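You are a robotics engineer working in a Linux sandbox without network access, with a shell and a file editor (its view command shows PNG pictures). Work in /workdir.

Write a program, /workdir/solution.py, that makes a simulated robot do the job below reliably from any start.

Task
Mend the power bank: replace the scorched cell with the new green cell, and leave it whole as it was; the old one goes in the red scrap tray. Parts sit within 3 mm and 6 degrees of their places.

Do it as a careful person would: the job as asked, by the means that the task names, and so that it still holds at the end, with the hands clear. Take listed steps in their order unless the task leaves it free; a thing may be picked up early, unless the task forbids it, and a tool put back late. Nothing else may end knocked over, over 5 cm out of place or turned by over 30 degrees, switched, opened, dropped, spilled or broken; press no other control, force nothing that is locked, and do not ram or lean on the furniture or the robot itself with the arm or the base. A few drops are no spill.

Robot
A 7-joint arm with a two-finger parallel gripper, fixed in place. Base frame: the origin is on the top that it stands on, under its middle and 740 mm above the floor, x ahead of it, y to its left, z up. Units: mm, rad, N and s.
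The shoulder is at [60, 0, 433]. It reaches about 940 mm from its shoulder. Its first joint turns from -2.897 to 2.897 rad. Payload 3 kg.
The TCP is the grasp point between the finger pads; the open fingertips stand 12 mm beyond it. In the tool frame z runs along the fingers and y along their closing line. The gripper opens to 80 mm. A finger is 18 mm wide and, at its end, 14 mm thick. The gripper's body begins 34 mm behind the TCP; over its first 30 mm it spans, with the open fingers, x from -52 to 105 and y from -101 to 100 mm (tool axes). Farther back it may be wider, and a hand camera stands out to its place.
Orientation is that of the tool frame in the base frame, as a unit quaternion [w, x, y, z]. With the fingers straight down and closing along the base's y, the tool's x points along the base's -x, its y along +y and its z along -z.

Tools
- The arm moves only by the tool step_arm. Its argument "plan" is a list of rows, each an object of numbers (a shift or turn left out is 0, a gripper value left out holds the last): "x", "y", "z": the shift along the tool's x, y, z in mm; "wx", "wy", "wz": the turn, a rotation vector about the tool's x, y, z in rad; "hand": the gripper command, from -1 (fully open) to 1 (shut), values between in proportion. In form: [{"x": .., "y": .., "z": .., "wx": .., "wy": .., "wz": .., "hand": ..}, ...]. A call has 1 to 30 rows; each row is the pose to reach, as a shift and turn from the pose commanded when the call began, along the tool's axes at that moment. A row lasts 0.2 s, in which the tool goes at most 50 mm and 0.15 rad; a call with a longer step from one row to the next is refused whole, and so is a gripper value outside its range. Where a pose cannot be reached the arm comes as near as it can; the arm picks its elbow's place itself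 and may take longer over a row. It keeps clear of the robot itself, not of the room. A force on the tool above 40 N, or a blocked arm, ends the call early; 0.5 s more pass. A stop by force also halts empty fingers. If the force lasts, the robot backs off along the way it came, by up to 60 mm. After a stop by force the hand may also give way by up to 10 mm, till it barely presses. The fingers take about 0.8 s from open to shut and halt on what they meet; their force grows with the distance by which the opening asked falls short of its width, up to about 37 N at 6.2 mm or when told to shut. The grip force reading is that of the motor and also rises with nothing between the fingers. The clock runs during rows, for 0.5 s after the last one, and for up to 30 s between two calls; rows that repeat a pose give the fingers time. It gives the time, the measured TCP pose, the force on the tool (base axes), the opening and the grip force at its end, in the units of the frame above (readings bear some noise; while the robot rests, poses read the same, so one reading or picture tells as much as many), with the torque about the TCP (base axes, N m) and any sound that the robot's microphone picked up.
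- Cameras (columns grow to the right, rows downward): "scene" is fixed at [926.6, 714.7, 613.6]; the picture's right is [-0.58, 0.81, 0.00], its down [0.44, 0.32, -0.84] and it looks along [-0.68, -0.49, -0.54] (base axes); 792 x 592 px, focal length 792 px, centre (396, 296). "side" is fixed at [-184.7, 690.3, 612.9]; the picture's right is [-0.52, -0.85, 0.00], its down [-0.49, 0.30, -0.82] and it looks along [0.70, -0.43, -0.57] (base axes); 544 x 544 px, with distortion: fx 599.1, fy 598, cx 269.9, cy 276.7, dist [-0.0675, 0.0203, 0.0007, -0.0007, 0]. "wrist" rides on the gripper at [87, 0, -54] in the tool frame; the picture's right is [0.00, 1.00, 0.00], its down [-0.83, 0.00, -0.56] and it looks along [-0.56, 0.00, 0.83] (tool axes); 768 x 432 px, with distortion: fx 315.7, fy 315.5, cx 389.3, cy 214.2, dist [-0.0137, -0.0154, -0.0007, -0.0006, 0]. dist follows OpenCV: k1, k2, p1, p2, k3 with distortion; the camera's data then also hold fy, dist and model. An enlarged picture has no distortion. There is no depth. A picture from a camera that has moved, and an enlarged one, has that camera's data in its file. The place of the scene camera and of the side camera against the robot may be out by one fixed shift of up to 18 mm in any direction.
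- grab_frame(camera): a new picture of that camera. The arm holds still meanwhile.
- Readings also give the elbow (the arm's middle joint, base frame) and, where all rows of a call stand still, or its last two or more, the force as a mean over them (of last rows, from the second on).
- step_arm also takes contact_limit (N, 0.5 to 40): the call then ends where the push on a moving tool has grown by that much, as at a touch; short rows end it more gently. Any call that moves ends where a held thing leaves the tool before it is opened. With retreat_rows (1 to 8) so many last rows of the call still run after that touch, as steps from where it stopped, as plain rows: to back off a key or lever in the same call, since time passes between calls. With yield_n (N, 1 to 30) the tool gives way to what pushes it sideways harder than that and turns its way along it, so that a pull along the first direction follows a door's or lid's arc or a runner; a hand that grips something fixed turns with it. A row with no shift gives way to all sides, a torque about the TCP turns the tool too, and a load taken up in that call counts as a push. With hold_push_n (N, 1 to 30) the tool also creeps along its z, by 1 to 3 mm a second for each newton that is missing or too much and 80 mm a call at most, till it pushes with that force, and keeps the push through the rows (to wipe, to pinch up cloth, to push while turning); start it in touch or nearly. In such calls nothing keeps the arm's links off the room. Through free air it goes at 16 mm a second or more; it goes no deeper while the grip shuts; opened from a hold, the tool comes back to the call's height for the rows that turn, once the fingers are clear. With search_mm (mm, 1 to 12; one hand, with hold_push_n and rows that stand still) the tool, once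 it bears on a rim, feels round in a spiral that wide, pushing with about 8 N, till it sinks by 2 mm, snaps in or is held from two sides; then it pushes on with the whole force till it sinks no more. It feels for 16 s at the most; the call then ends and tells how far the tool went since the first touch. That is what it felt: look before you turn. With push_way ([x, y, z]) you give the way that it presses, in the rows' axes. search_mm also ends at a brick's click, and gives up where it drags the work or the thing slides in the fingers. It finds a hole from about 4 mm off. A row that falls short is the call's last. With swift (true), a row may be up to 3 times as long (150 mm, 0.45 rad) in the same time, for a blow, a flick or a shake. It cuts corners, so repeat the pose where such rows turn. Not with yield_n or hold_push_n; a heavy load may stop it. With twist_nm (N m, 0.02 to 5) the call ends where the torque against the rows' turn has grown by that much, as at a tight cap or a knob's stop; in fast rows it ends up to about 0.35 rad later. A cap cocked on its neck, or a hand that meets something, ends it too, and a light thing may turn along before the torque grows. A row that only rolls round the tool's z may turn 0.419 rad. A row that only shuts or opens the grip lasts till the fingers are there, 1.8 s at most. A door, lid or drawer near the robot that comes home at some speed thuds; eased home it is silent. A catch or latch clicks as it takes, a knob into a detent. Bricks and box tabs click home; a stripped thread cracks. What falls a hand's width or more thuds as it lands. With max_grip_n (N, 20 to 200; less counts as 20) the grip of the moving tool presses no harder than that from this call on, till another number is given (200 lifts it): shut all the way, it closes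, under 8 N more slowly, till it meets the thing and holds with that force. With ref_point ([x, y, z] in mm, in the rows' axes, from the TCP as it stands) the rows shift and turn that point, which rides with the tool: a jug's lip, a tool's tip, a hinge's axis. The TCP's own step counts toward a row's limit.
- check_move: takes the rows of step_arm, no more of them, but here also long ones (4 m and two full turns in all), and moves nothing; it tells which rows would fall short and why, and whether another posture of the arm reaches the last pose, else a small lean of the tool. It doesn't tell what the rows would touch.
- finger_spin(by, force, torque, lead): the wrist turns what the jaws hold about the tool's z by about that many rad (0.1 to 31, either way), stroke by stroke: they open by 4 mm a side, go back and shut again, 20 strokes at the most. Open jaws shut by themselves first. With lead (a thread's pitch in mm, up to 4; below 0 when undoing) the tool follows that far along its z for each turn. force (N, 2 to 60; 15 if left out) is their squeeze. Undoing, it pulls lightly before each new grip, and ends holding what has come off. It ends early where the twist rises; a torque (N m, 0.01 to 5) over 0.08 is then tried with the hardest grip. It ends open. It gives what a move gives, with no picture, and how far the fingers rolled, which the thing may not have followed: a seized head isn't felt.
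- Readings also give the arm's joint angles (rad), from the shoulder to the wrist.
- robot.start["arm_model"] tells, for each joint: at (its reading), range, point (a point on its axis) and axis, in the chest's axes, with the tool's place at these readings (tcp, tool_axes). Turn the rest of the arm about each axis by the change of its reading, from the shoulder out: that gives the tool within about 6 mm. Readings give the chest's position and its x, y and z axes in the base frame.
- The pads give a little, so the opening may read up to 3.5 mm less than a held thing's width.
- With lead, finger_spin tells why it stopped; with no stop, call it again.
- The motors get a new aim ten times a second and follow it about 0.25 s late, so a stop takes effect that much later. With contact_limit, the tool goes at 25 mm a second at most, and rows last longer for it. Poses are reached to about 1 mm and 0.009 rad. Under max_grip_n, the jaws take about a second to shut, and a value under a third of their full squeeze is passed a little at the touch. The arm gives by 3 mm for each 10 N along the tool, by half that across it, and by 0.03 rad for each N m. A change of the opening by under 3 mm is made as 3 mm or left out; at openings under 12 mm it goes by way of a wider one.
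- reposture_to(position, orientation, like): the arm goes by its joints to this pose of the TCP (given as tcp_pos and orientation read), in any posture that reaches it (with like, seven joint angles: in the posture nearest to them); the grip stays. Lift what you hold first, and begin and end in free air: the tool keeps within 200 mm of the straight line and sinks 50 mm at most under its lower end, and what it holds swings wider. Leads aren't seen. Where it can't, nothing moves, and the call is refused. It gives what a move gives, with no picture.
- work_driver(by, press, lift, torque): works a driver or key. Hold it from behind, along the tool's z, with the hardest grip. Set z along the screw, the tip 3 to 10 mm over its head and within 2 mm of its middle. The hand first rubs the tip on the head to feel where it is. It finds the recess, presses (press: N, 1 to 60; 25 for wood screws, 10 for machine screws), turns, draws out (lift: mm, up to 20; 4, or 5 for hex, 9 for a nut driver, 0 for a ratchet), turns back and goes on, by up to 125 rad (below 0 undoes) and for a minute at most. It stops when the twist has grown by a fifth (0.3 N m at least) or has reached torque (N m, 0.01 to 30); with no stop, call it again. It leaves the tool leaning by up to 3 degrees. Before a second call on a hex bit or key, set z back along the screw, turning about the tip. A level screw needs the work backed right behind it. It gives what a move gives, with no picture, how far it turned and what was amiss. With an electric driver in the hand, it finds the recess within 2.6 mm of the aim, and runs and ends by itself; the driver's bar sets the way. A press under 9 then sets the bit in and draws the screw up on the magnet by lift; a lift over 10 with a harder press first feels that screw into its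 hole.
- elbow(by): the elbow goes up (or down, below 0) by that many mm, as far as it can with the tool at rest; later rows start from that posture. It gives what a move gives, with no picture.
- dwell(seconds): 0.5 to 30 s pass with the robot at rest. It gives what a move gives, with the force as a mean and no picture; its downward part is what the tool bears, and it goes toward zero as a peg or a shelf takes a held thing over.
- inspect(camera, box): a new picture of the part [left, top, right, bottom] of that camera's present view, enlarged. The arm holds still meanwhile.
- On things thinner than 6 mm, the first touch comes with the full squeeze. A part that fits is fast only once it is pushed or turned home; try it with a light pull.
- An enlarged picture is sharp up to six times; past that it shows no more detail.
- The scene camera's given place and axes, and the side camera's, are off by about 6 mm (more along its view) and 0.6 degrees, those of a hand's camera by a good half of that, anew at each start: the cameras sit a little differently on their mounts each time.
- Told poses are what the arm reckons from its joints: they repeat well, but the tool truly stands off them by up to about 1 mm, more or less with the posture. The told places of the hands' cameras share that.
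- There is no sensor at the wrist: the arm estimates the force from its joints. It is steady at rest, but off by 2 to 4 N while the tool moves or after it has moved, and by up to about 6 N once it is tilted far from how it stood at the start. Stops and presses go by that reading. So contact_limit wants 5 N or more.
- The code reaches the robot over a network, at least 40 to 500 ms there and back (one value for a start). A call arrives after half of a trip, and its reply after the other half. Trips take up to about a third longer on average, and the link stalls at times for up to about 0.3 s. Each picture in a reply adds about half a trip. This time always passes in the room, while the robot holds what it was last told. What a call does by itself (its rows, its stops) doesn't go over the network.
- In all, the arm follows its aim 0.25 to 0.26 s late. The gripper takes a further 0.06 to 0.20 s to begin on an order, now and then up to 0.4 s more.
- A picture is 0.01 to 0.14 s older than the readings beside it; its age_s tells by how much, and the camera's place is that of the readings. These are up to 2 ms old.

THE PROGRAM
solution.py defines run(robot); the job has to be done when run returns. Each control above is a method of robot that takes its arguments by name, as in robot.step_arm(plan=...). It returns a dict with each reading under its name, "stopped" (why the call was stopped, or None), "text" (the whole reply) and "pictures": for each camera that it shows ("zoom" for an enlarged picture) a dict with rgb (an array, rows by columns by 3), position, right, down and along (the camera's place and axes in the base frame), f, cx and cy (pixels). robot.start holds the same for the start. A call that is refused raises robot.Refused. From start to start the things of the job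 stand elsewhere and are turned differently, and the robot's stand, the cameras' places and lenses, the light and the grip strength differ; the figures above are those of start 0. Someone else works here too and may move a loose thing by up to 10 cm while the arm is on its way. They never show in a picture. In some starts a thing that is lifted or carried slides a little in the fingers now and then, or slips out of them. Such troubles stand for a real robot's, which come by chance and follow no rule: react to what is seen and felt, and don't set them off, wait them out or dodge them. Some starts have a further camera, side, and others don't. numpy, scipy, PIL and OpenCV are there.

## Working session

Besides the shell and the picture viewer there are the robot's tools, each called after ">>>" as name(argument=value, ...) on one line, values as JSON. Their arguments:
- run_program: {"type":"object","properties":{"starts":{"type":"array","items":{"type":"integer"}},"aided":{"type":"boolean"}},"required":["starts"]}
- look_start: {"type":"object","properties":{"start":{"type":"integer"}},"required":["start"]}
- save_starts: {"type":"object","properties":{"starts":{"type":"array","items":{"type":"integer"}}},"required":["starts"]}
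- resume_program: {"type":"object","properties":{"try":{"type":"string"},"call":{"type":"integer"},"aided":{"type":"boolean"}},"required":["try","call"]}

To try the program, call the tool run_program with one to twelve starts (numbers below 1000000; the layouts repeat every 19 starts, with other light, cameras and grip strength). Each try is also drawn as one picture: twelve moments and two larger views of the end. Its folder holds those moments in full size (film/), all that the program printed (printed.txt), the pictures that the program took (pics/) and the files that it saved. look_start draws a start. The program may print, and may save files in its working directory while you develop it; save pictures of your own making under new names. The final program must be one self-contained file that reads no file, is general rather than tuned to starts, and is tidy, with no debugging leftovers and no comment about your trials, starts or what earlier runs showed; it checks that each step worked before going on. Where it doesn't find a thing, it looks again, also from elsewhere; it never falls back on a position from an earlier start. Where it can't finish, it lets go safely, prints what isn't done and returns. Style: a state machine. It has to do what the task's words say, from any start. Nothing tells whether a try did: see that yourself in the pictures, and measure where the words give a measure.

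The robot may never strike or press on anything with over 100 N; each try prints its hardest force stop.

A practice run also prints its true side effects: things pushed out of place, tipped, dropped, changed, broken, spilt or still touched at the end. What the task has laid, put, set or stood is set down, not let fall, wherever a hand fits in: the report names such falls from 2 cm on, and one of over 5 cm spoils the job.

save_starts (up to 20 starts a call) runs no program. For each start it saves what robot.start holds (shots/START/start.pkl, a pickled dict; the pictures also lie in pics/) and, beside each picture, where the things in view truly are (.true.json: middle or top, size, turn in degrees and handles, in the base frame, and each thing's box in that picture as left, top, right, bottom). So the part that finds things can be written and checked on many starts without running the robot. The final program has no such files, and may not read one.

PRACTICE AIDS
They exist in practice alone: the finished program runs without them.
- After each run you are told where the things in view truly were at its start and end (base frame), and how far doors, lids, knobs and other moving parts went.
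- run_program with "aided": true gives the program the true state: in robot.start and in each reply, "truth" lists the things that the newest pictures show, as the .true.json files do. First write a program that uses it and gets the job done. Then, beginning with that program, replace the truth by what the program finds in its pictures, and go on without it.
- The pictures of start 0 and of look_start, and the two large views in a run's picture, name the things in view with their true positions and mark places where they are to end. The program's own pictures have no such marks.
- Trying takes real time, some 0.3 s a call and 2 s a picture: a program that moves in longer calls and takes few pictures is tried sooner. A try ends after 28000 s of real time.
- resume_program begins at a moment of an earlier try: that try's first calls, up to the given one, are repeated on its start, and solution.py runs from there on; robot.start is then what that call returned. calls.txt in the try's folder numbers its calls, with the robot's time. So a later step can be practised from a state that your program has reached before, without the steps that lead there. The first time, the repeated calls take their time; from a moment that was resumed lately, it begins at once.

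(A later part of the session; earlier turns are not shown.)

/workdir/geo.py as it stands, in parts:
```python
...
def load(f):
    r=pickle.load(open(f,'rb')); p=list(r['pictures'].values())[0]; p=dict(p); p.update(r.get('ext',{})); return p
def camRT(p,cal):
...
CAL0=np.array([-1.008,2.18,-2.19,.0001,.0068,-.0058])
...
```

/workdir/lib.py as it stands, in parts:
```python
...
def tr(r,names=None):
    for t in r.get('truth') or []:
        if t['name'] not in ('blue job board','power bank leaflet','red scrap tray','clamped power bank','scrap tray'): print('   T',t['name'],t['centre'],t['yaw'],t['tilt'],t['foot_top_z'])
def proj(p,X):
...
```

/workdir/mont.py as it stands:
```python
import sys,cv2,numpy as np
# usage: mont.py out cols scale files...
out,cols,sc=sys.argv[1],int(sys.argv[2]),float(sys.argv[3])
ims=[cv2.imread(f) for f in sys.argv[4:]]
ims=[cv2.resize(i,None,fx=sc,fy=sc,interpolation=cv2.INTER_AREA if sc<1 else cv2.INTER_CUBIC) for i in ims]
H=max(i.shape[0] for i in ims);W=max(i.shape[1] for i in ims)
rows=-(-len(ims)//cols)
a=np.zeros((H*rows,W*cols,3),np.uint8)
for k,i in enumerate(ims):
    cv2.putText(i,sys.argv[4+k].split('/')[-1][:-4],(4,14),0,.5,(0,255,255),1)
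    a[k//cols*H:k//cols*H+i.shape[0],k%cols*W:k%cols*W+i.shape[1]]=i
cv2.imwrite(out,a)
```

```bash
cd /workdir/runs/011_start0 && grep -v "T green\|T scorch\| fine " printed.txt | sed 's/ q \[[^]]*\]//; s/stopped in row.*asked[^\x27]*/CONTACT/' | cut -c1-200
```

```text
grip 0 271.9 p [474.5, 279.7, 119.7] F [-0.1, -1.5, -0.3] T [0.19, -0.06, 0.04] w 0.0 g 28.9 
go [475, 280, 82]  273.1 p [475.1, 279.8, 82.2] F [0.1, -0.6, -0.6] T [-0.08, 0.01, -0.03] w 0.0 g 29.2 
go [475, 280, 72]  275.3 p [475.5, 279.5, 76.4] F [0.4, -1.6, 0.4] T [0.1, 0.08, 0.14] w 0.0 g 28.7 ['heard: snap', 'CONTACT']
go [475.5, 279.5, 74.4]  276.4 p [475.5, 279.6, 76.3] F [-1.2, -2.5, 5.6] T [0.08, 0.1, 0.14] w 0.0 g 28.6 
go [475.5, 279.5, 73.4]  277.6 p [475.6, 279.6, 76.3] F [-2.0, -3.1, 8.2] T [0.08, 0.13, 0.14] w 0.0 g 28.6 
go [475.5, 279.5, 72.4]  278.7 p [475.6, 279.7, 76.3] F [-2.9, -3.8, 10.8] T [0.07, 0.15, 0.14] w 0.0 g 29.4 
go [475.5, 279.5, 71.4]  279.8 p [475.7, 279.7, 76.3] F [-4.0, -4.4, 13.5] T [0.07, 0.15, 0.14] w 0.0 g 29.1 
go [475.5, 279.5, 70.4]  280.9 p [475.7, 279.7, 76.2] F [-4.7, -5.0, 15.9] T [0.07, 0.16, 0.14] w 0.0 g 28.4 
go [475.5, 279.5, 69.4]  282.0 p [475.8, 279.8, 76.2] F [-5.3, -5.5, 18.5] T [0.04, 0.2, 0.15] w 0.0 g 28.7 
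go [475.5, 279.5, 68.4]  283.1 p [475.8, 279.8, 76.2] F [-3.9, -4.7, 20.3] T [0.05, 0.2, 0.14] w 0.0 g 28.4 
go [475.5, 279.5, 67.4]  284.2 p [475.8, 279.8, 76.1] F [-4.8, -5.3, 22.9] T [0.05, 0.19, 0.14] w 0.0 g 28.0 
go [475.5, 279.5, 66.4]  285.4 p [475.9, 279.8, 76.1] F [-5.7, -5.8, 25.5] T [0.03, 0.2, 0.15] w 0.0 g 28.7 
go [475.5, 279.5, 65.4]  286.5 p [475.9, 279.9, 76.1] F [-6.4, -6.2, 28.1] T [0.02, 0.21, 0.15] w 0.0 g 28.9 
go [475.5, 279.5, 64.4]  287.6 p [475.9, 279.9, 76.1] F [-7.3, -6.7, 30.5] T [0.0, 0.23, 0.17] w 0.0 g 28.3 
go [475.5, 279.5, 63.4]  288.7 p [476.0, 279.9, 76.0] F [-8.5, -7.6, 33.1] T [0.03, 0.22, 0.15] w 0.0 g 28.7 
go [475.5, 279.5, 62.4]  289.8 p [476.0, 280.0, 76.0] F [-8.8, -8.1, 36.0] T [0.01, 0.28, 0.16] w 0.0 g 28.4 
go [475.0, 280.4, 120.0]  291.1 p [474.5, 280.5, 119.8] F [1.7, 0.9, -0.1] T [-0.11, 0.14, -0.09] w 0.0 g 28.7 
   T cell strap [507.0, 280.0, 53.0] 180.0 0 [45.0, 61.0]
   T power bank lid [475.0, 280.0, 50.0] 180.0 0 [36.0, 64.0]
go [475, 280, 82]  292.6 p [474.5, 279.9, 82.1] F [-0.1, 0.9, -0.2] T [-0.18, 0.07, 0.03] w 0.0 g 28.7 
go [475, 280, 72]  294.9 p [474.9, 280.2, 76.4] F [0.1, -1.2, 0.7] T [-0.04, 0.1, 0.06] w 0.0 g 28.2 ['CONTACT']
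go [475.0, 280.4, 120.0]  296.4 p [474.7, 280.3, 120.3] F [0.7, -0.8, 0.6] T [-0.04, 0.0, -0.1] w 0.0 g 28.5 
grip 70 297.9 p [474.7, 280.4, 120.1] F [0.4, -1.0, 0.6] T [-0.03, -0.03, -0.11] w 70.4 g 0.0 
go [475.0, 279.7, 51.4]  299.2 p [474.5, 279.6, 51.2] F [-0.6, 0.2, -1.8] T [-0.11, -0.03, -0.03] w 70.4 g 0.1 
grip 0 303.9 p [474.7, 280.2, 51.8] F [0.1, 2.1, -0.4] T [-0.06, 0.01, -0.02] w 58.6 g 36.6 
go [474.7, 280.2, 52.3]  306.1 p [474.7, 280.2, 51.8] F [3.0, 0.8, -3.9] T [0.0, 0.0, -0.01] w 58.6 g 36.7 
go [474.7, 280.2, 52.8]  307.2 p [474.7, 280.2, 51.8] F [2.2, -0.1, -4.1] T [-0.02, 0.0, 0.0] w 58.6 g 37.0 
go [474.7, 280.2, 53.3]  308.3 p [474.7, 280.2, 51.8] F [2.5, 0.3, -7.1] T [-0.04, 0.0, 0.0] w 58.6 g 37.0 
go [474.7, 280.2, 53.8]  309.5 p [474.6, 280.2, 51.8] F [2.4, 0.2, -7.5] T [-0.06, 0.02, 0.0] w 58.6 g 37.0 
go [474.7, 280.2, 54.3]  310.6 p [474.6, 280.2, 51.8] F [2.7, 0.3, -10.4] T [-0.02, -0.03, 0.0] w 58.6 g 37.2 
go [474.7, 280.2, 54.8]  311.7 p [474.6, 280.2, 51.8] F [2.7, 0.3, -10.7] T [-0.06, 0.01, 0.0] w 58.6 g 37.3 
go [474.7, 280.2, 55.3]  312.9 p [474.6, 280.1, 51.8] F [3.4, 0.6, -13.6] T [-0.04, 0.0, 0.02] w 58.6 g 37.4 
go [474.7, 280.2, 55.8]  314.0 p [474.6, 280.1, 51.8] F [3.0, 0.3, -13.8] T [-0.04, 0.01, 0.0] w 58.6 g 36.5 
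go [474.7, 280.2, 56.8]  315.9 p [474.7, 280.2, 56.6] F [1.4, -0.3, 0.4] T [-0.09, 0.08, -0.1] w 58.6 g 37.0 ['heard: pop']
go [474.7, 280.2, 71.8]  317.1 p [473.8, 279.8, 71.6] F [0.3, -1.1, -1.4] T [0.07, -0.07, 0.0] w 58.6 g 36.9 
go [474.7, 280.2, 49.8]  320.2 p [474.5, 280.2, 51.6] F [0.6, 1.4, 1.5] T [-0.26, 0.05, 0.0] w 58.6 g 37.6 ['CONTACT']
go [474.5, 280.2, 51.6]  323.2 p [475.1, 280.2, 50.5] F [-7.5, -5.5, 27.0] T [-0.17, 0.12, 0.07] w 58.6 g 36.9 ['heard: snap']
go [475.1, 280.2, 50.5]  324.3 p [475.1, 280.3, 50.5] F [-7.6, -5.1, 27.1] T [-0.2, 0.09, 0.07] w 58.6 g 37.3 
grip 70 325.9 p [475.0, 280.2, 50.4] F [0.5, 0.3, 0.0] T [-0.09, 0.01, 0.08] w 70.4 g 0.0 
go [475.0, 280.4, 120.0]  327.2 p [473.7, 280.2, 110.2] F [0.3, -1.1, 0.5] T [-0.03, 0.05, -0.12] w 70.4 g 0.1 
   T cell strap [507.0, 281.0, 53.0] 180.0 0 [45.0, 61.0]
   T power bank lid [476.0, 281.0, 49.0] 180.0 0 [35.0, 63.0]
```

>>> save_starts(starts=[19,20,21,22,23,24,25,26,27,28,29,30,31,32,33,34,35,36,37,38])

```text
shots/19: start.pkl, pics/000_scene.true.json, pics/000_wrist.true.json, pics/000_side.true.json
shots/20: start.pkl, pics/000_scene.true.json, pics/000_wrist.true.json, pics/000_side.true.json
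shots/21: start.pkl, pics/000_scene.true.json, pics/000_wrist.true.json, pics/000_side.true.json
shots/22: start.pkl, pics/000_scene.true.json, pics/000_wrist.true.json, pics/000_side.true.json
shots/23: start.pkl, pics/000_scene.true.json, pics/000_wrist.true.json, pics/000_side.true.json
shots/24: start.pkl, pics/000_scene.true.json, pics/000_wrist.true.json, pics/000_side.true.json
shots/25: start.pkl, pics/000_scene.true.json, pics/000_wrist.true.json, pics/000_side.true.json
shots/26: start.pkl, pics/000_scene.true.json, pics/000_wrist.true.json, pics/000_side.true.json
shots/27: start.pkl, pics/000_scene.true.json, pics/000_wrist.true.json, pics/000_side.true.json
shots/28: start.pkl, pics/000_scene.true.json, pics/000_wrist.true.json, pics/000_side.true.json
shots/29: start.pkl, pics/000_scene.true.json, pics/000_wrist.true.json, pics/000_side.true.json
shots/30: start.pkl, pics/000_scene.true.json, pics/000_wrist.true.json, pics/000_side.true.json
shots/31: start.pkl, pics/000_scene.true.json, pics/000_wrist.true.json, pics/000_side.true.json
shots/32: start.pkl, pics/000_scene.true.json, pics/000_wrist.true.json, pics/000_side.true.json
shots/33: start.pkl, pics/000_scene.true.json, pics/000_wrist.true.json, pics/000_side.true.json
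shots/34: start.pkl, pics/000_scene.true.json, pics/000_wrist.true.json, pics/000_side.true.json
shots/35: start.pkl, pics/000_scene.true.json, pics/000_wrist.true.json, pics/000_side.true.json
shots/36: start.pkl, pics/000_scene.true.json, pics/000_wrist.true.json, pics/000_side.true.json
shots/37: start.pkl, pics/000_scene.true.json, pics/000_wrist.true.json, pics/000_side.true.json
shots/38: start.pkl, pics/000_scene.true.json, pics/000_wrist.true.json, pics/000_side.true.json
```

>>> save_starts(starts=[101,102,103,104,105,106,107,108,109,110,111,112,113,114,115,116,117,118,119,120])

```text
shots/101: start.pkl, pics/000_scene.true.json, pics/000_wrist.true.json, pics/000_side.true.json
shots/102: start.pkl, pics/000_scene.true.json, pics/000_wrist.true.json, pics/000_side.true.json
shots/103: start.pkl, pics/000_scene.true.json, pics/000_wrist.true.json, pics/000_side.true.json
shots/104: start.pkl, pics/000_scene.true.json, pics/000_wrist.true.json, pics/000_side.true.json
shots/105: start.pkl, pics/000_scene.true.json, pics/000_wrist.true.json, pics/000_side.true.json
shots/106: start.pkl, pics/000_scene.true.json, pics/000_wrist.true.json, pics/000_side.true.json
shots/107: start.pkl, pics/000_scene.true.json, pics/000_wrist.true.json, pics/000_side.true.json
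shots/108: start.pkl, pics/000_scene.true.json, pics/000_wrist.true.json, pics/000_side.true.json
shots/109: start.pkl, pics/000_scene.true.json, pics/000_wrist.true.json, pics/000_side.true.json
shots/110: start.pkl, pics/000_scene.true.json, pics/000_wrist.true.json, pics/000_side.true.json
shots/111: start.pkl, pics/000_scene.true.json, pics/000_wrist.true.json, pics/000_side.true.json
shots/112: start.pkl, pics/000_scene.true.json, pics/000_wrist.true.json, pics/000_side.true.json
shots/113: start.pkl, pics/000_scene.true.json, pics/000_wrist.true.json, pics/000_side.true.json
shots/114: start.pkl, pics/000_scene.true.json, pics/000_wrist.true.json, pics/000_side.true.json
shots/115: start.pkl, pics/000_scene.true.json, pics/000_wrist.true.json, pics/000_side.true.json
shots/116: start.pkl, pics/000_scene.true.json, pics/000_wrist.true.json, pics/000_side.true.json
shots/117: start.pkl, pics/000_scene.true.json, pics/000_wrist.true.json, pics/000_side.true.json
start 118: the simulator could not run this start; take another
shots/119: start.pkl, pics/000_scene.true.json, pics/000_wrist.true.json, pics/000_side.true.json
shots/120: start.pkl, pics/000_scene.true.json, pics/000_wrist.true.json, pics/000_side.true.json
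```

```bash
cd /workdir
python3 - <<'E'
import json,pickle,os,numpy as np,cv2
from geo import *
ids=sorted(int(d) for d in os.listdir('shots'))
ims=[]
for i in ids:
    s=pickle.load(open(f'shots/{i}/start.pkl','rb'))
    T={t['name']:t for c in s['pictures'] for t in json.load(open(f'shots/{i}/pics/000_{c}.true.json'))['things']}
    if i>18: print(i,i%19,list(s['pictures'])[2:],T['green cell']['centre'],T['green cell']['yaw'],T['green cell']['tilt'],T['scrap tray']['centre'][:2],T['power bank lid']['centre'][:2],s['tcp_pos'])
    im=cv2.resize(s['pictures']['wrist']['rgb'],(192,108),interpolation=cv2.INTER_AREA)[:,:,::-1].copy(); cv2.putText(im,str(i),(2,12),0,.4,(0,255,255),1); ims.append(im)
while len(ims)%8: ims.append(ims[0]*0)
cv2.imwrite('tmp/a.png',np.vstack([np.hstack(ims[k:k+8]) for k in range(0,len(ims),8)]))
E
```

```text
Traceback (most recent call last):
  File "<stdin>", line 8, in <module>
KeyError: 'scrap tray'
```

View /workdir/tmp/a.png

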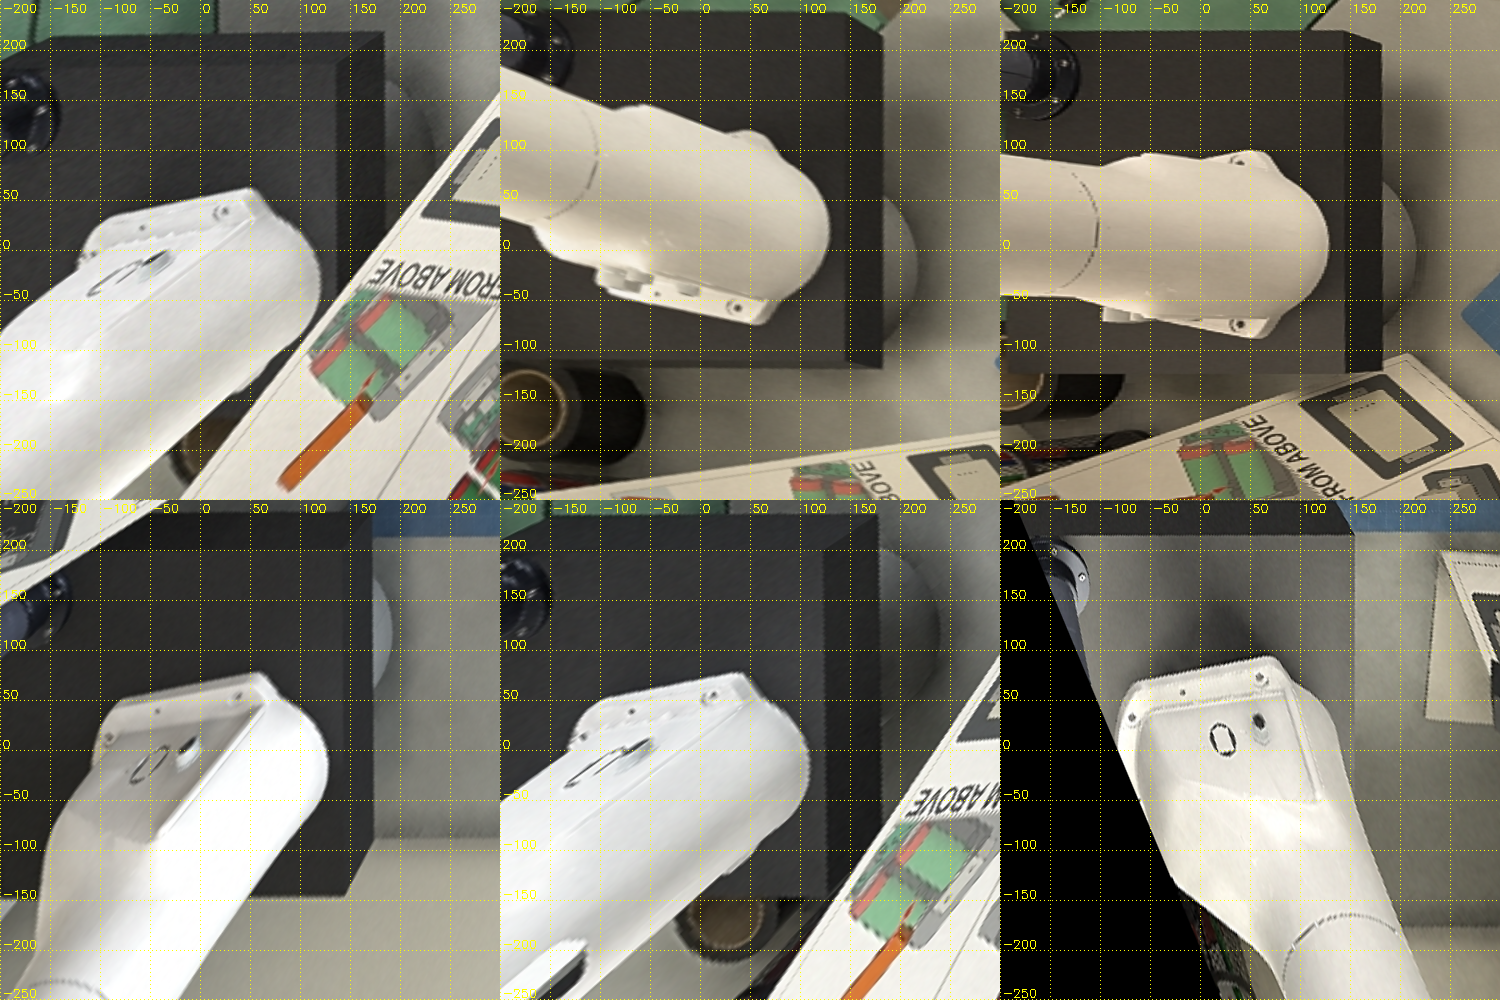

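```bash
cd /workdir && python3 - <<'E'
import json,pickle,os,numpy as np,cv2
from geo import *
ids=sorted(int(d) for d in os.listdir('shots') if os.path.exists(f'shots/{d}/start.pkl'))
ims=[]
for i in ids:
    s=pickle.load(open(f'shots/{i}/start.pkl','rb'))
    T={t['name']:t for c in s['pictures'] for t in json.load(open(f'shots/{i}/pics/000_{c}.true.json'))['things']}
    if i>18:
        try: print(i,i%19,T['green cell']['centre'],T['green cell']['yaw'],T['green cell']['tilt'],T['red scrap tray']['top'][:2],T['power bank lid']['centre'][:2],T['power bank lid']['yaw'])
        except KeyError: print(i,[(k,v.get('centre')) for k,v in T.items()])
    im=cv2.resize(s['pictures']['wrist']['rgb'],(192,108),interpolation=cv2.INTER_AREA)[:,:,::-1].copy(); cv2.putText(im,str(i),(2,12),0,.4,(0,255,255),1); ims.append(im)
while len(ims)%8: ims.append(ims[0]*0)
cv2.imwrite('tmp/a.png',np.vstack([np.hstack(ims[k:k+8]) for k in range(0,len(ims),8)]))
E
```

```text
19 0 [235.0, 282.0, 15.0] 173.0 0 [290.0, 365.0] [475.0, 280.0] -180.0
20 1 [293.0, -50.0, 15.0] -162.0 0 [428.0, 18.0] [499.0, -173.0] 135.0
21 2 [214.0, 267.0, 15.0] -85.0 0 [240.0, 365.0] [425.0, 280.0] -180.0
22 3 [580.0, 143.0, 15.0] 89.0 0 [290.0, 265.0] [475.0, 180.0] -180.0
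23 4 [303.0, -61.0, 15.0] 24.0 0 [428.0, 18.0] [499.0, -173.0] 135.0
24 5 [241.0, 280.0, 15.0] 134.0 0 [290.0, 365.0] [475.0, 280.0] -180.0
25 6 [278.0, 209.0, 15.0] 162.0 0 [290.0, 365.0] [475.0, 280.0] -180.0
26 7 [253.0, -23.0, 15.0] 83.0 0 [392.0, 53.0] [463.0, -138.0] 135.0
27 8 [248.0, 211.0, 15.0] 42.0 0 [290.0, 365.0] [475.0, 280.0] -180.0
28 9 [373.0, 320.0, 15.0] -88.0 0 [240.0, 288.0] [475.0, 280.0] -180.0
29 10 [247.0, 254.0, 15.0] 16.0 0 [290.0, 365.0] [475.0, 280.0] -180.0
30 11 [242.0, 267.0, 15.0] -51.0 0 [290.0, 365.0] [475.0, 280.0] -180.0
31 12 [187.0, 266.0, 15.0] -28.0 0 [240.0, 365.0] [425.0, 280.0] -180.0
32 13 [259.0, 257.0, 15.0] -98.0 0 [290.0, 365.0] [475.0, 280.0] -180.0
33 14 [244.0, 615.0, 15.0] 120.0 0 [315.0, 560.0] [230.0, 375.0] 90.0
34 15 [250.0, 243.0, 17.0] -25.0 3 [290.0, 365.0] [475.0, 280.0] -180.0
35 16 [262.0, -6.0, 15.0] -122.0 0 [392.0, 53.0] [463.0, -138.0] 135.0
36 17 [203.0, 274.0, 15.0] -27.0 0 [240.0, 365.0] [425.0, 280.0] -180.0
37 18 [479.0, 391.0, 15.0] -71.0 0 [290.0, 365.0] [475.0, 280.0] -180.0
38 0 [235.0, 282.0, 15.0] 173.0 0 [290.0, 365.0] [475.0, 280.0] -180.0
101 6 [278.0, 209.0, 15.0] 162.0 0 [290.0, 365.0] [475.0, 280.0] -180.0
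102 7 [253.0, -23.0, 15.0] 83.0 0 [392.0, 53.0] [463.0, -138.0] 135.0
103 8 [248.0, 211.0, 15.0] 42.0 0 [290.0, 365.0] [475.0, 280.0] -180.0
104 9 [373.0, 320.0, 15.0] -88.0 0 [240.0, 288.0] [475.0, 280.0] -180.0
105 10 [247.0, 254.0, 15.0] 16.0 0 [290.0, 365.0] [475.0, 280.0] -180.0
106 11 [242.0, 267.0, 15.0] -51.0 0 [290.0, 365.0] [475.0, 280.0] -180.0
107 12 [187.0, 266.0, 15.0] -28.0 0 [240.0, 365.0] [425.0, 280.0] -180.0
108 13 [259.0, 257.0, 15.0] -98.0 0 [290.0, 365.0] [475.0, 280.0] -180.0
109 14 [244.0, 615.0, 15.0] 120.0 0 [315.0, 560.0] [230.0, 375.0] 90.0
110 15 [250.0, 243.0, 17.0] -25.0 3 [290.0, 365.0] [475.0, 280.0] -180.0
111 16 [262.0, -6.0, 15.0] -122.0 0 [392.0, 53.0] [463.0, -138.0] 135.0
112 17 [203.0, 274.0, 15.0] -27.0 0 [240.0, 365.0] [425.0, 280.0] -180.0
113 18 [479.0, 391.0, 15.0] -71.0 0 [290.0, 365.0] [475.0, 280.0] -180.0
114 0 [235.0, 282.0, 15.0] 173.0 0 [290.0, 365.0] [475.0, 280.0] -180.0
115 1 [293.0, -49.0, 15.0] -162.0 0 [428.0, 18.0] [499.0, -173.0] 135.0
116 2 [214.0, 267.0, 15.0] -85.0 0 [240.0, 365.0] [425.0, 280.0] -180.0
117 3 [580.0, 143.0, 15.0] 89.0 0 [290.0, 265.0] [475.0, 180.0] -180.0
119 5 [241.0, 280.0, 15.0] 134.0 0 [290.0, 365.0] [475.0, 280.0] -180.0
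120 6 [278.0, 209.0, 15.0] 162.0 0 [290.0, 365.0] [475.0, 280.0] -180.0
```

View /workdir/tmp/a.png

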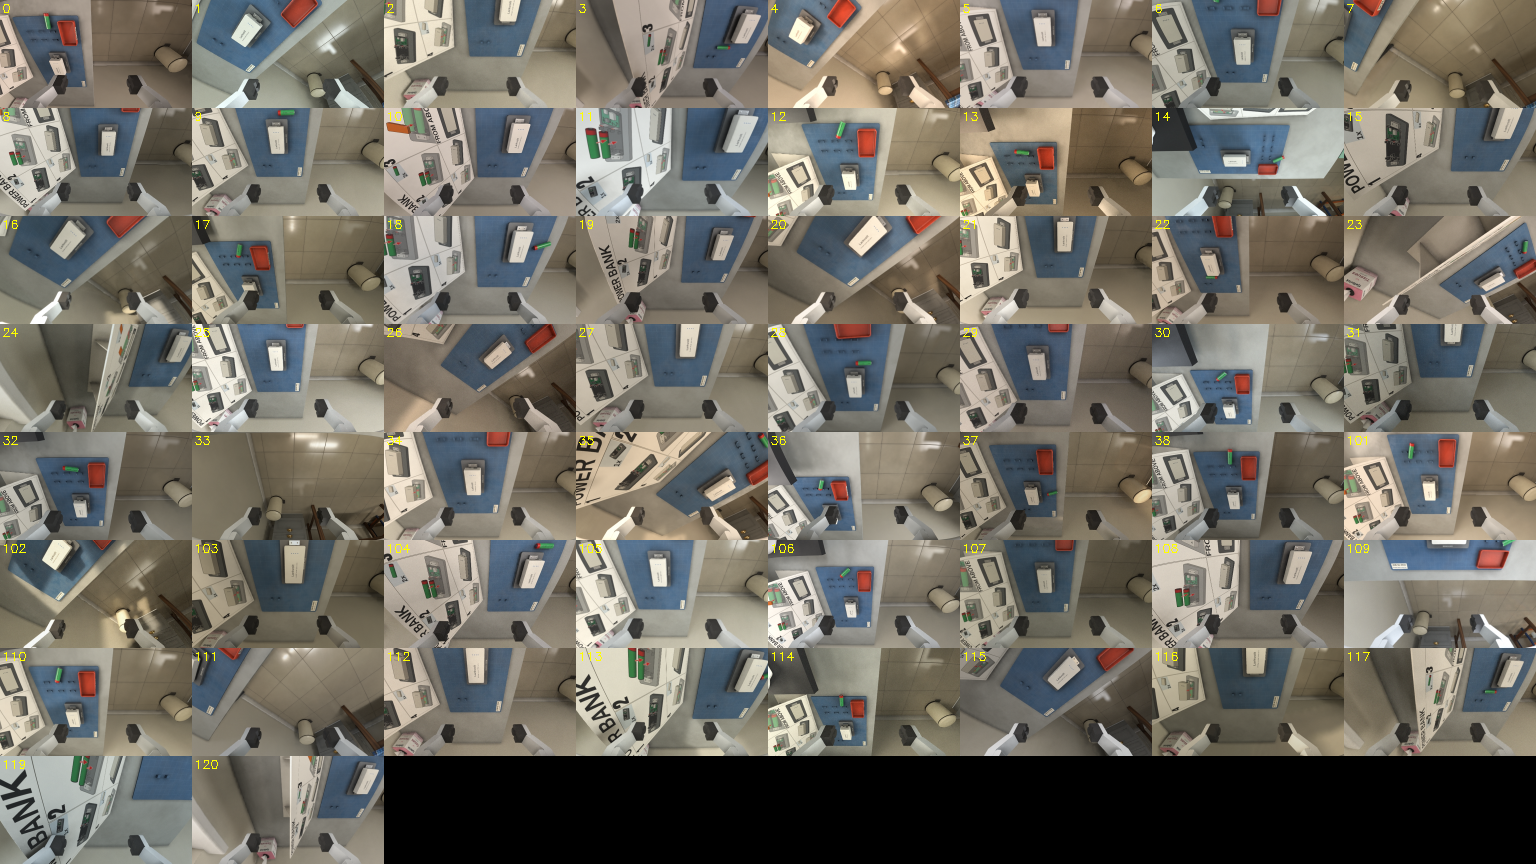

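```bash
cd /workdir && ls -la && cat lib.py && cat geo.py && cat cal1.py && cat mont.py
```

```text
total 100
drwxr-xr-x  7 agent agent 4096 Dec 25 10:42 .
drwxr-xr-x 22 root  root  4096 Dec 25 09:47 ..
-rw-r--r--  1 agent agent 1598 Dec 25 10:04 cal1.py
-rw-r--r--  1 agent agent  823 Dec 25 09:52 ex1.py
-rw-r--r--  1 agent agent  866 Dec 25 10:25 ex10.py
-rw-r--r--  1 agent agent 1001 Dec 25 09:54 ex2.py
-rw-r--r--  1 agent agent  525 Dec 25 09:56 ex3.py
-rw-r--r--  1 agent agent  821 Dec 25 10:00 ex4.py
-rw-r--r--  1 agent agent  938 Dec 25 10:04 ex5.py
-rw-r--r--  1 agent agent  662 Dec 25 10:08 ex6.py
-rw-r--r--  1 agent agent 1344 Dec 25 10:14 ex7.py
-rw-r--r--  1 agent agent 1126 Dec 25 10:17 ex8.py
-rw-r--r--  1 agent agent  964 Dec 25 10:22 ex9.py
-rw-r--r--  1 agent agent 2145 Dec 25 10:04 geo.py
-rw-r--r--  1 agent agent 4306 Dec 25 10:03 lib.py
-rw-r--r--  1 agent agent  597 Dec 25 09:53 mont.py
drwxr-xr-x  2 agent agent 4096 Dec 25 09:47 pics
drwxr-xr-x 12 agent agent 4096 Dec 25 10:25 runs
drwxr-xr-x 60 agent agent 4096 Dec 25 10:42 shots
-rw-r--r--  1 agent agent 5172 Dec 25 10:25 solution.py
drwxr-xr-x  3 agent agent 4096 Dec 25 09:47 start0
drwxr-xr-x  2 agent agent 4096 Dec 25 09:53 tmp
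import numpy as np, cv2, pickle
from scipy.spatial.transform import Rotation as Rot

def qmat(q):
    return Rot.from_quat([q[1],q[2],q[3],q[0]]).as_matrix()
def down(yaw):
    """tool frame with fingers down; yaw = direction (deg) in which the camera looks (tool -x)"""
    c,s=np.cos(np.radians(yaw)),np.sin(np.radians(yaw))
    return np.array([[-c,-s,0],[-s,c,0],[0,0,-1.]])
def tr(r,names=None):
    for t in r.get('truth') or []:
        if t['name'] not in ('blue job board','power bank leaflet','red scrap tray','clamped power bank','scrap tray'): print('   T',t['name'],t['centre'],t['yaw'],t['tilt'],t['foot_top_z'])
def proj(p,X):
    d=np.array(X,float)-p['position']
    x,y=d@p['right']/(d@p['along']),d@p['down']/(d@p['along'])
    if 'dist' in p:
        k1,k2,p1,p2,k3=p['dist']; r2=x*x+y*y; k=1+k1*r2+k2*r2*r2
        x,y=x*k+2*p1*x*y+p2*(r2+2*x*x), y*k+p1*(r2+2*y*y)+2*p2*x*y
    return np.array([p['cx']+p['f']*x,p['cy']+p.get('fy',p['f'])*y])
class A:
    def __init__(s,robot):
        s.r=robot; s.last=robot.start; s.n=0
        s.cp=s.p; s.cR=s.R
    @property
    def p(s): return np.array(s.last['tcp_pos'],float)
    @property
    def R(s): return qmat(s.last['orientation'])
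    def show(s,tag=''):
        l=s.last
        extra=[x[:90] for x in l['text'].split('\n') if not x.startswith(('time_s','tcp_pos','orientation','contact_force','torque','grip_w','grasp_f','joint a','elbow','chest','joints allow','mean f'))]
        print(tag,l['time_s'],'p',l['tcp_pos'],'q',l['orientation'],'F',l['contact_force'],'T',l['torque'],'w',l['grip_width'],'g',l['grasp_force'],extra or '')
    def go(s,p,R=None,hand=None,step=40,hold=1,tag='',**kw):
        p0,R0=s.cp,s.cR
        if R is None: R=R0
        d=R0.T@(np.array(p,float)-p0); w=Rot.from_matrix(R0.T@R).as_rotvec()
        n=max(1,int(np.ceil(max(np.linalg.norm(d)/step,np.linalg.norm(w)/0.14))))
        if n+hold>30:
            f=.5
            s.go(p0+f*(np.array(p)-p0),R0@Rot.from_rotvec(w*f).as_matrix(),hand,step,0,tag,**kw)
            return s.go(p,R,hand,step,hold,tag,**kw)
        rows=[]
        for i in list(range(1,n+1))+[n]*hold:
            f=i/n
            r=dict(zip(('x','y','z','wx','wy','wz'),map(float,np.r_[d*f,w*f])))
            if hand is not None: r['hand']=hand
            rows.append(r)
        s.last=s.r.step_arm(plan=rows,**kw); s.show('go %s %s'%(np.round(p,1).tolist(),tag))
        if 'out of reach' in s.last['text']: raise RuntimeError(s.last['text'])
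        if s.last['stopped'] or 'hold_push_n' in kw:
            s.cp=s.p; s.cR=R
        else: s.cp=np.array(p,float); s.cR=R
        return s.last
    def fine(s,p,R=None,n=3,tol=.25):
        if R is None: R=s.cR
        s.go(p,R)
        for i in range(n):
            e=np.array(p)-s.p
            if np.abs(e).max()<tol: break
            s.go(s.cp+e*.7,R,hold=0,tag='fine')
    def grip(s,w,**kw):
        s.last=s.r.step_arm(plan=[{'hand':1-2*w/80}],**kw); s.show('grip %g'%w)
    def pic(s,cam='wrist',name=None,box=None):
        r=s.r.inspect(camera=cam,box=[float(b) for b in box]) if box is not None else s.r.grab_frame(camera=cam)
        p=r['pictures']['zoom' if box is not None else cam]
        r['ext']=dict(tcp=s.p,q=s.last['orientation'],w=s.last['grip_width'])
        if name:
            cv2.imwrite(name+'.png',p['rgb'][:,:,::-1]); pickle.dump(r,open(name+'.pkl','wb'))
        return r
    def zoomat(s,cam,X,half,name):
        if not hasattr(s,'cams'): s.cams={}
        if cam not in s.cams or cam=='wrist': s.cams[cam]=s.pic(cam)['pictures'][cam]
        c=s.cams[cam]; u=proj(c,X); h,w=c['rgb'].shape[:2]; hw=half*w/h
        u=np.clip(u,[hw,half],[w-hw,h-half])
        return s.pic(cam,name,[round(u[0]-hw),round(u[1]-half),round(u[0]+hw),round(u[1]+half)])

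    def lookat(s,X,yaw,dist,tilt=0,name=None,half=100,roll=0):
        """camera centre ray through X from given distance; tilt>0 makes the view more vertical"""
        R=down(yaw)@Rot.from_rotvec([0,tilt,0]).as_matrix()@Rot.from_rotvec([roll,0,0]).as_matrix()
        cam=np.array(X,float)-dist*(R@np.array([-.56,0,.83]))
        p=cam-R@np.array([87,0,-54.])
        s.go([p[0],p[1],max(p[2],s.cp[2])],R,hold=0); s.go(p,R)
        s.pic('wrist',name)
        s.pic('wrist',name+'z',[389-half*16//9,214-half,389+half*16//9,214+half])
import pickle,numpy as np,cv2
from scipy.spatial.transform import Rotation as Rot
from scipy.optimize import least_squares
def load(f):
    r=pickle.load(open(f,'rb')); p=list(r['pictures'].values())[0]; p=dict(p); p.update(r.get('ext',{})); return p
def camRT(p,cal):
    R=np.c_[p['right'],p['down'],p['along']]
    u,_,vt=np.linalg.svd(R); R=u@vt
    return R@Rot.from_rotvec(cal[3:6]).as_matrix(), p['position']+R@cal[:3]
def proj(p,X,cal):
    R,t=camRT(p,cal)
    d=(np.atleast_2d(X)-t)@R
    x,y=d[:,0]/d[:,2],d[:,1]/d[:,2]
    if 'dist' in p:
        k1,k2,p1,p2,k3=p['dist']; r2=x*x+y*y; k=1+k1*r2+k2*r2*r2
        x,y=x*k+2*p1*x*y+p2*(r2+2*x*x), y*k+p1*(r2+2*y*y)+2*p2*x*y
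    return np.c_[p['cx']+p['f']*x,p['cy']+p.get('fy',p['f'])*y]
def ray(p,uv,cal):
    R,t=camRT(p,cal)
    uv=np.atleast_2d(np.array(uv,float))
    K=np.array([[p['f'],0,p['cx']],[0,p.get('fy',p['f']),p['cy']],[0,0,1]])
    xy=cv2.undistortPoints(uv[:,None],K,np.array(p.get('dist',np.zeros(5)),float))[:,0]
    return t,np.c_[xy,np.ones(len(xy))]@R.T
def onplane(p,uv,z,cal):
    t,d=ray(p,uv,cal); return t+d*((z-t[2])/d[:,2])[:,None]
def tri(obs,cal):
    A=np.zeros((3,3));b=np.zeros(3)
    for p,uv in obs:
        t,d=ray(p,uv,cal); d=d[0]/np.linalg.norm(d[0]); M=np.eye(3)-np.outer(d,d); A+=M;b+=M@t
    X=np.linalg.solve(A,b)
    return X,[float(np.linalg.norm(proj(p,X,cal)[0]-uv)) for p,uv in obs]
def ortho(p,cal,z,x0,x1,y0,y1,s):
    xs=np.arange(x0,x1,1/s);ys=np.arange(y1,y0,-1/s)
    X,Y=np.meshgrid(xs,ys); uv=proj(p,np.c_[X.ravel(),Y.ravel(),np.full(X.size,z)],cal).astype(np.float32)
    return cv2.remap(p['rgb'],uv[:,0].reshape(X.shape),uv[:,1].reshape(X.shape),cv2.INTER_LINEAR)
CAL0=np.array([-1.008,2.18,-2.19,.0001,.0068,-.0058])
def grid(im,x0,x1,y0,y1,s,step=10):
    im=im.copy()
    for x in np.arange(np.ceil(x0/step)*step,x1,step):
        u=int(round((x-x0)*s)); im[::4,u]=(255,255,0); cv2.putText(im,'%g'%x,(u+2,12),0,.4,(255,255,0),1)
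    for y in np.arange(np.ceil(y0/step)*step,y1,step):
        v=min(int(round((y1-y)*s)),im.shape[0]-1); im[v,::4]=(255,255,0); cv2.putText(im,'%g'%y,(2,v-2),0,.4,(255,255,0),1)
    return im
from geo import *
def dots(p):
    im=p['rgb'].astype(float)
    b=(im[...,2]-im[...,0])/(im.sum(2)+30)
    m=(b>0.08).astype(np.uint8)
    n,l,st,c=cv2.connectedComponentsWithStats(m)
    out=[]
    for i in range(1,n):
        if 4<st[i,4]<900:
            X=onplane(p,c[i],63,np.zeros(6))[0]
            if abs(X[0]-438)<14 and abs(X[1]-280)<20:
                x,y,w,h=st[i,:4]; sub=im[y-3:y+h+3,x-3:x+w+3,0]
                bg=np.median(np.r_[sub[0],sub[-1],sub[:,0],sub[:,-1]]); W=np.clip(bg-sub-8,0,None)
                yy,xx=np.mgrid[y-3:y+h+3,x-3:x+w+3]
                out.append((X[1],(W*xx).sum()/W.sum(),(W*yy).sum()/W.sum()))
    return np.array(sorted(out))[:,1:] if len(out)==4 else None
for suf,off in (('z',0),('',0),('z',.5),('',.5)):
    P=[load(f'runs/005_start0/L{k}{suf}.pkl') for k in range(13)]
    D=[(p,dots(p)) for p in P]; D=[(p,d+off) for p,d in D if d is not None]
    def res(v):
        X=np.array([[v[6],v[7]+v[9]*(i-1.5),v[8]] for i in range(4)]); X[:,0]+=v[10]*(np.arange(4)-1.5)
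        return np.concatenate([[(v[9]-6)*20,v[10]*20,0,0,0,0,0,0]]+[((proj(p,X,v[:6])-d)/p['f']*np.linalg.norm(X[0]-p['position'])).ravel() for p,d in D])
    s=least_squares(res,np.r_[np.zeros(6),440,280,63,6,0],x_scale=[1,1,1,.01,.01,.01,1,1,1,1,1])
    print(suf,off,len(D),np.round(s.x,4),'rms',np.sqrt(np.mean(s.fun**2)))
    print(np.round(np.sqrt(np.diag(np.linalg.inv(s.jac.T@s.jac)))*.2,4))
    print(np.round(s.fun.reshape(-1,4,2).mean(1),2).tolist())
p=P[0]; print(p['f'],p['cx'],p['cy']); p=load('runs/005_start0/L0z.pkl'); print(p['f'],p['cx'],p['cy'],p['rgb'].shape)
import sys,cv2,numpy as np
# usage: mont.py out cols scale files...
out,cols,sc=sys.argv[1],int(sys.argv[2]),float(sys.argv[3])
ims=[cv2.imread(f) for f in sys.argv[4:]]
ims=[cv2.resize(i,None,fx=sc,fy=sc,interpolation=cv2.INTER_AREA if sc<1 else cv2.INTER_CUBIC) for i in ims]
H=max(i.shape[0] for i in ims);W=max(i.shape[1] for i in ims)
rows=-(-len(ims)//cols)
a=np.zeros((H*rows,W*cols,3),np.uint8)
for k,i in enumerate(ims):
    cv2.putText(i,sys.argv[4+k].split('/')[-1][:-4],(4,14),0,.5,(0,255,255),1)
    a[k//cols*H:k//cols*H+i.shape[0],k%cols*W:k%cols*W+i.shape[1]]=i
cv2.imwrite(out,a)
```

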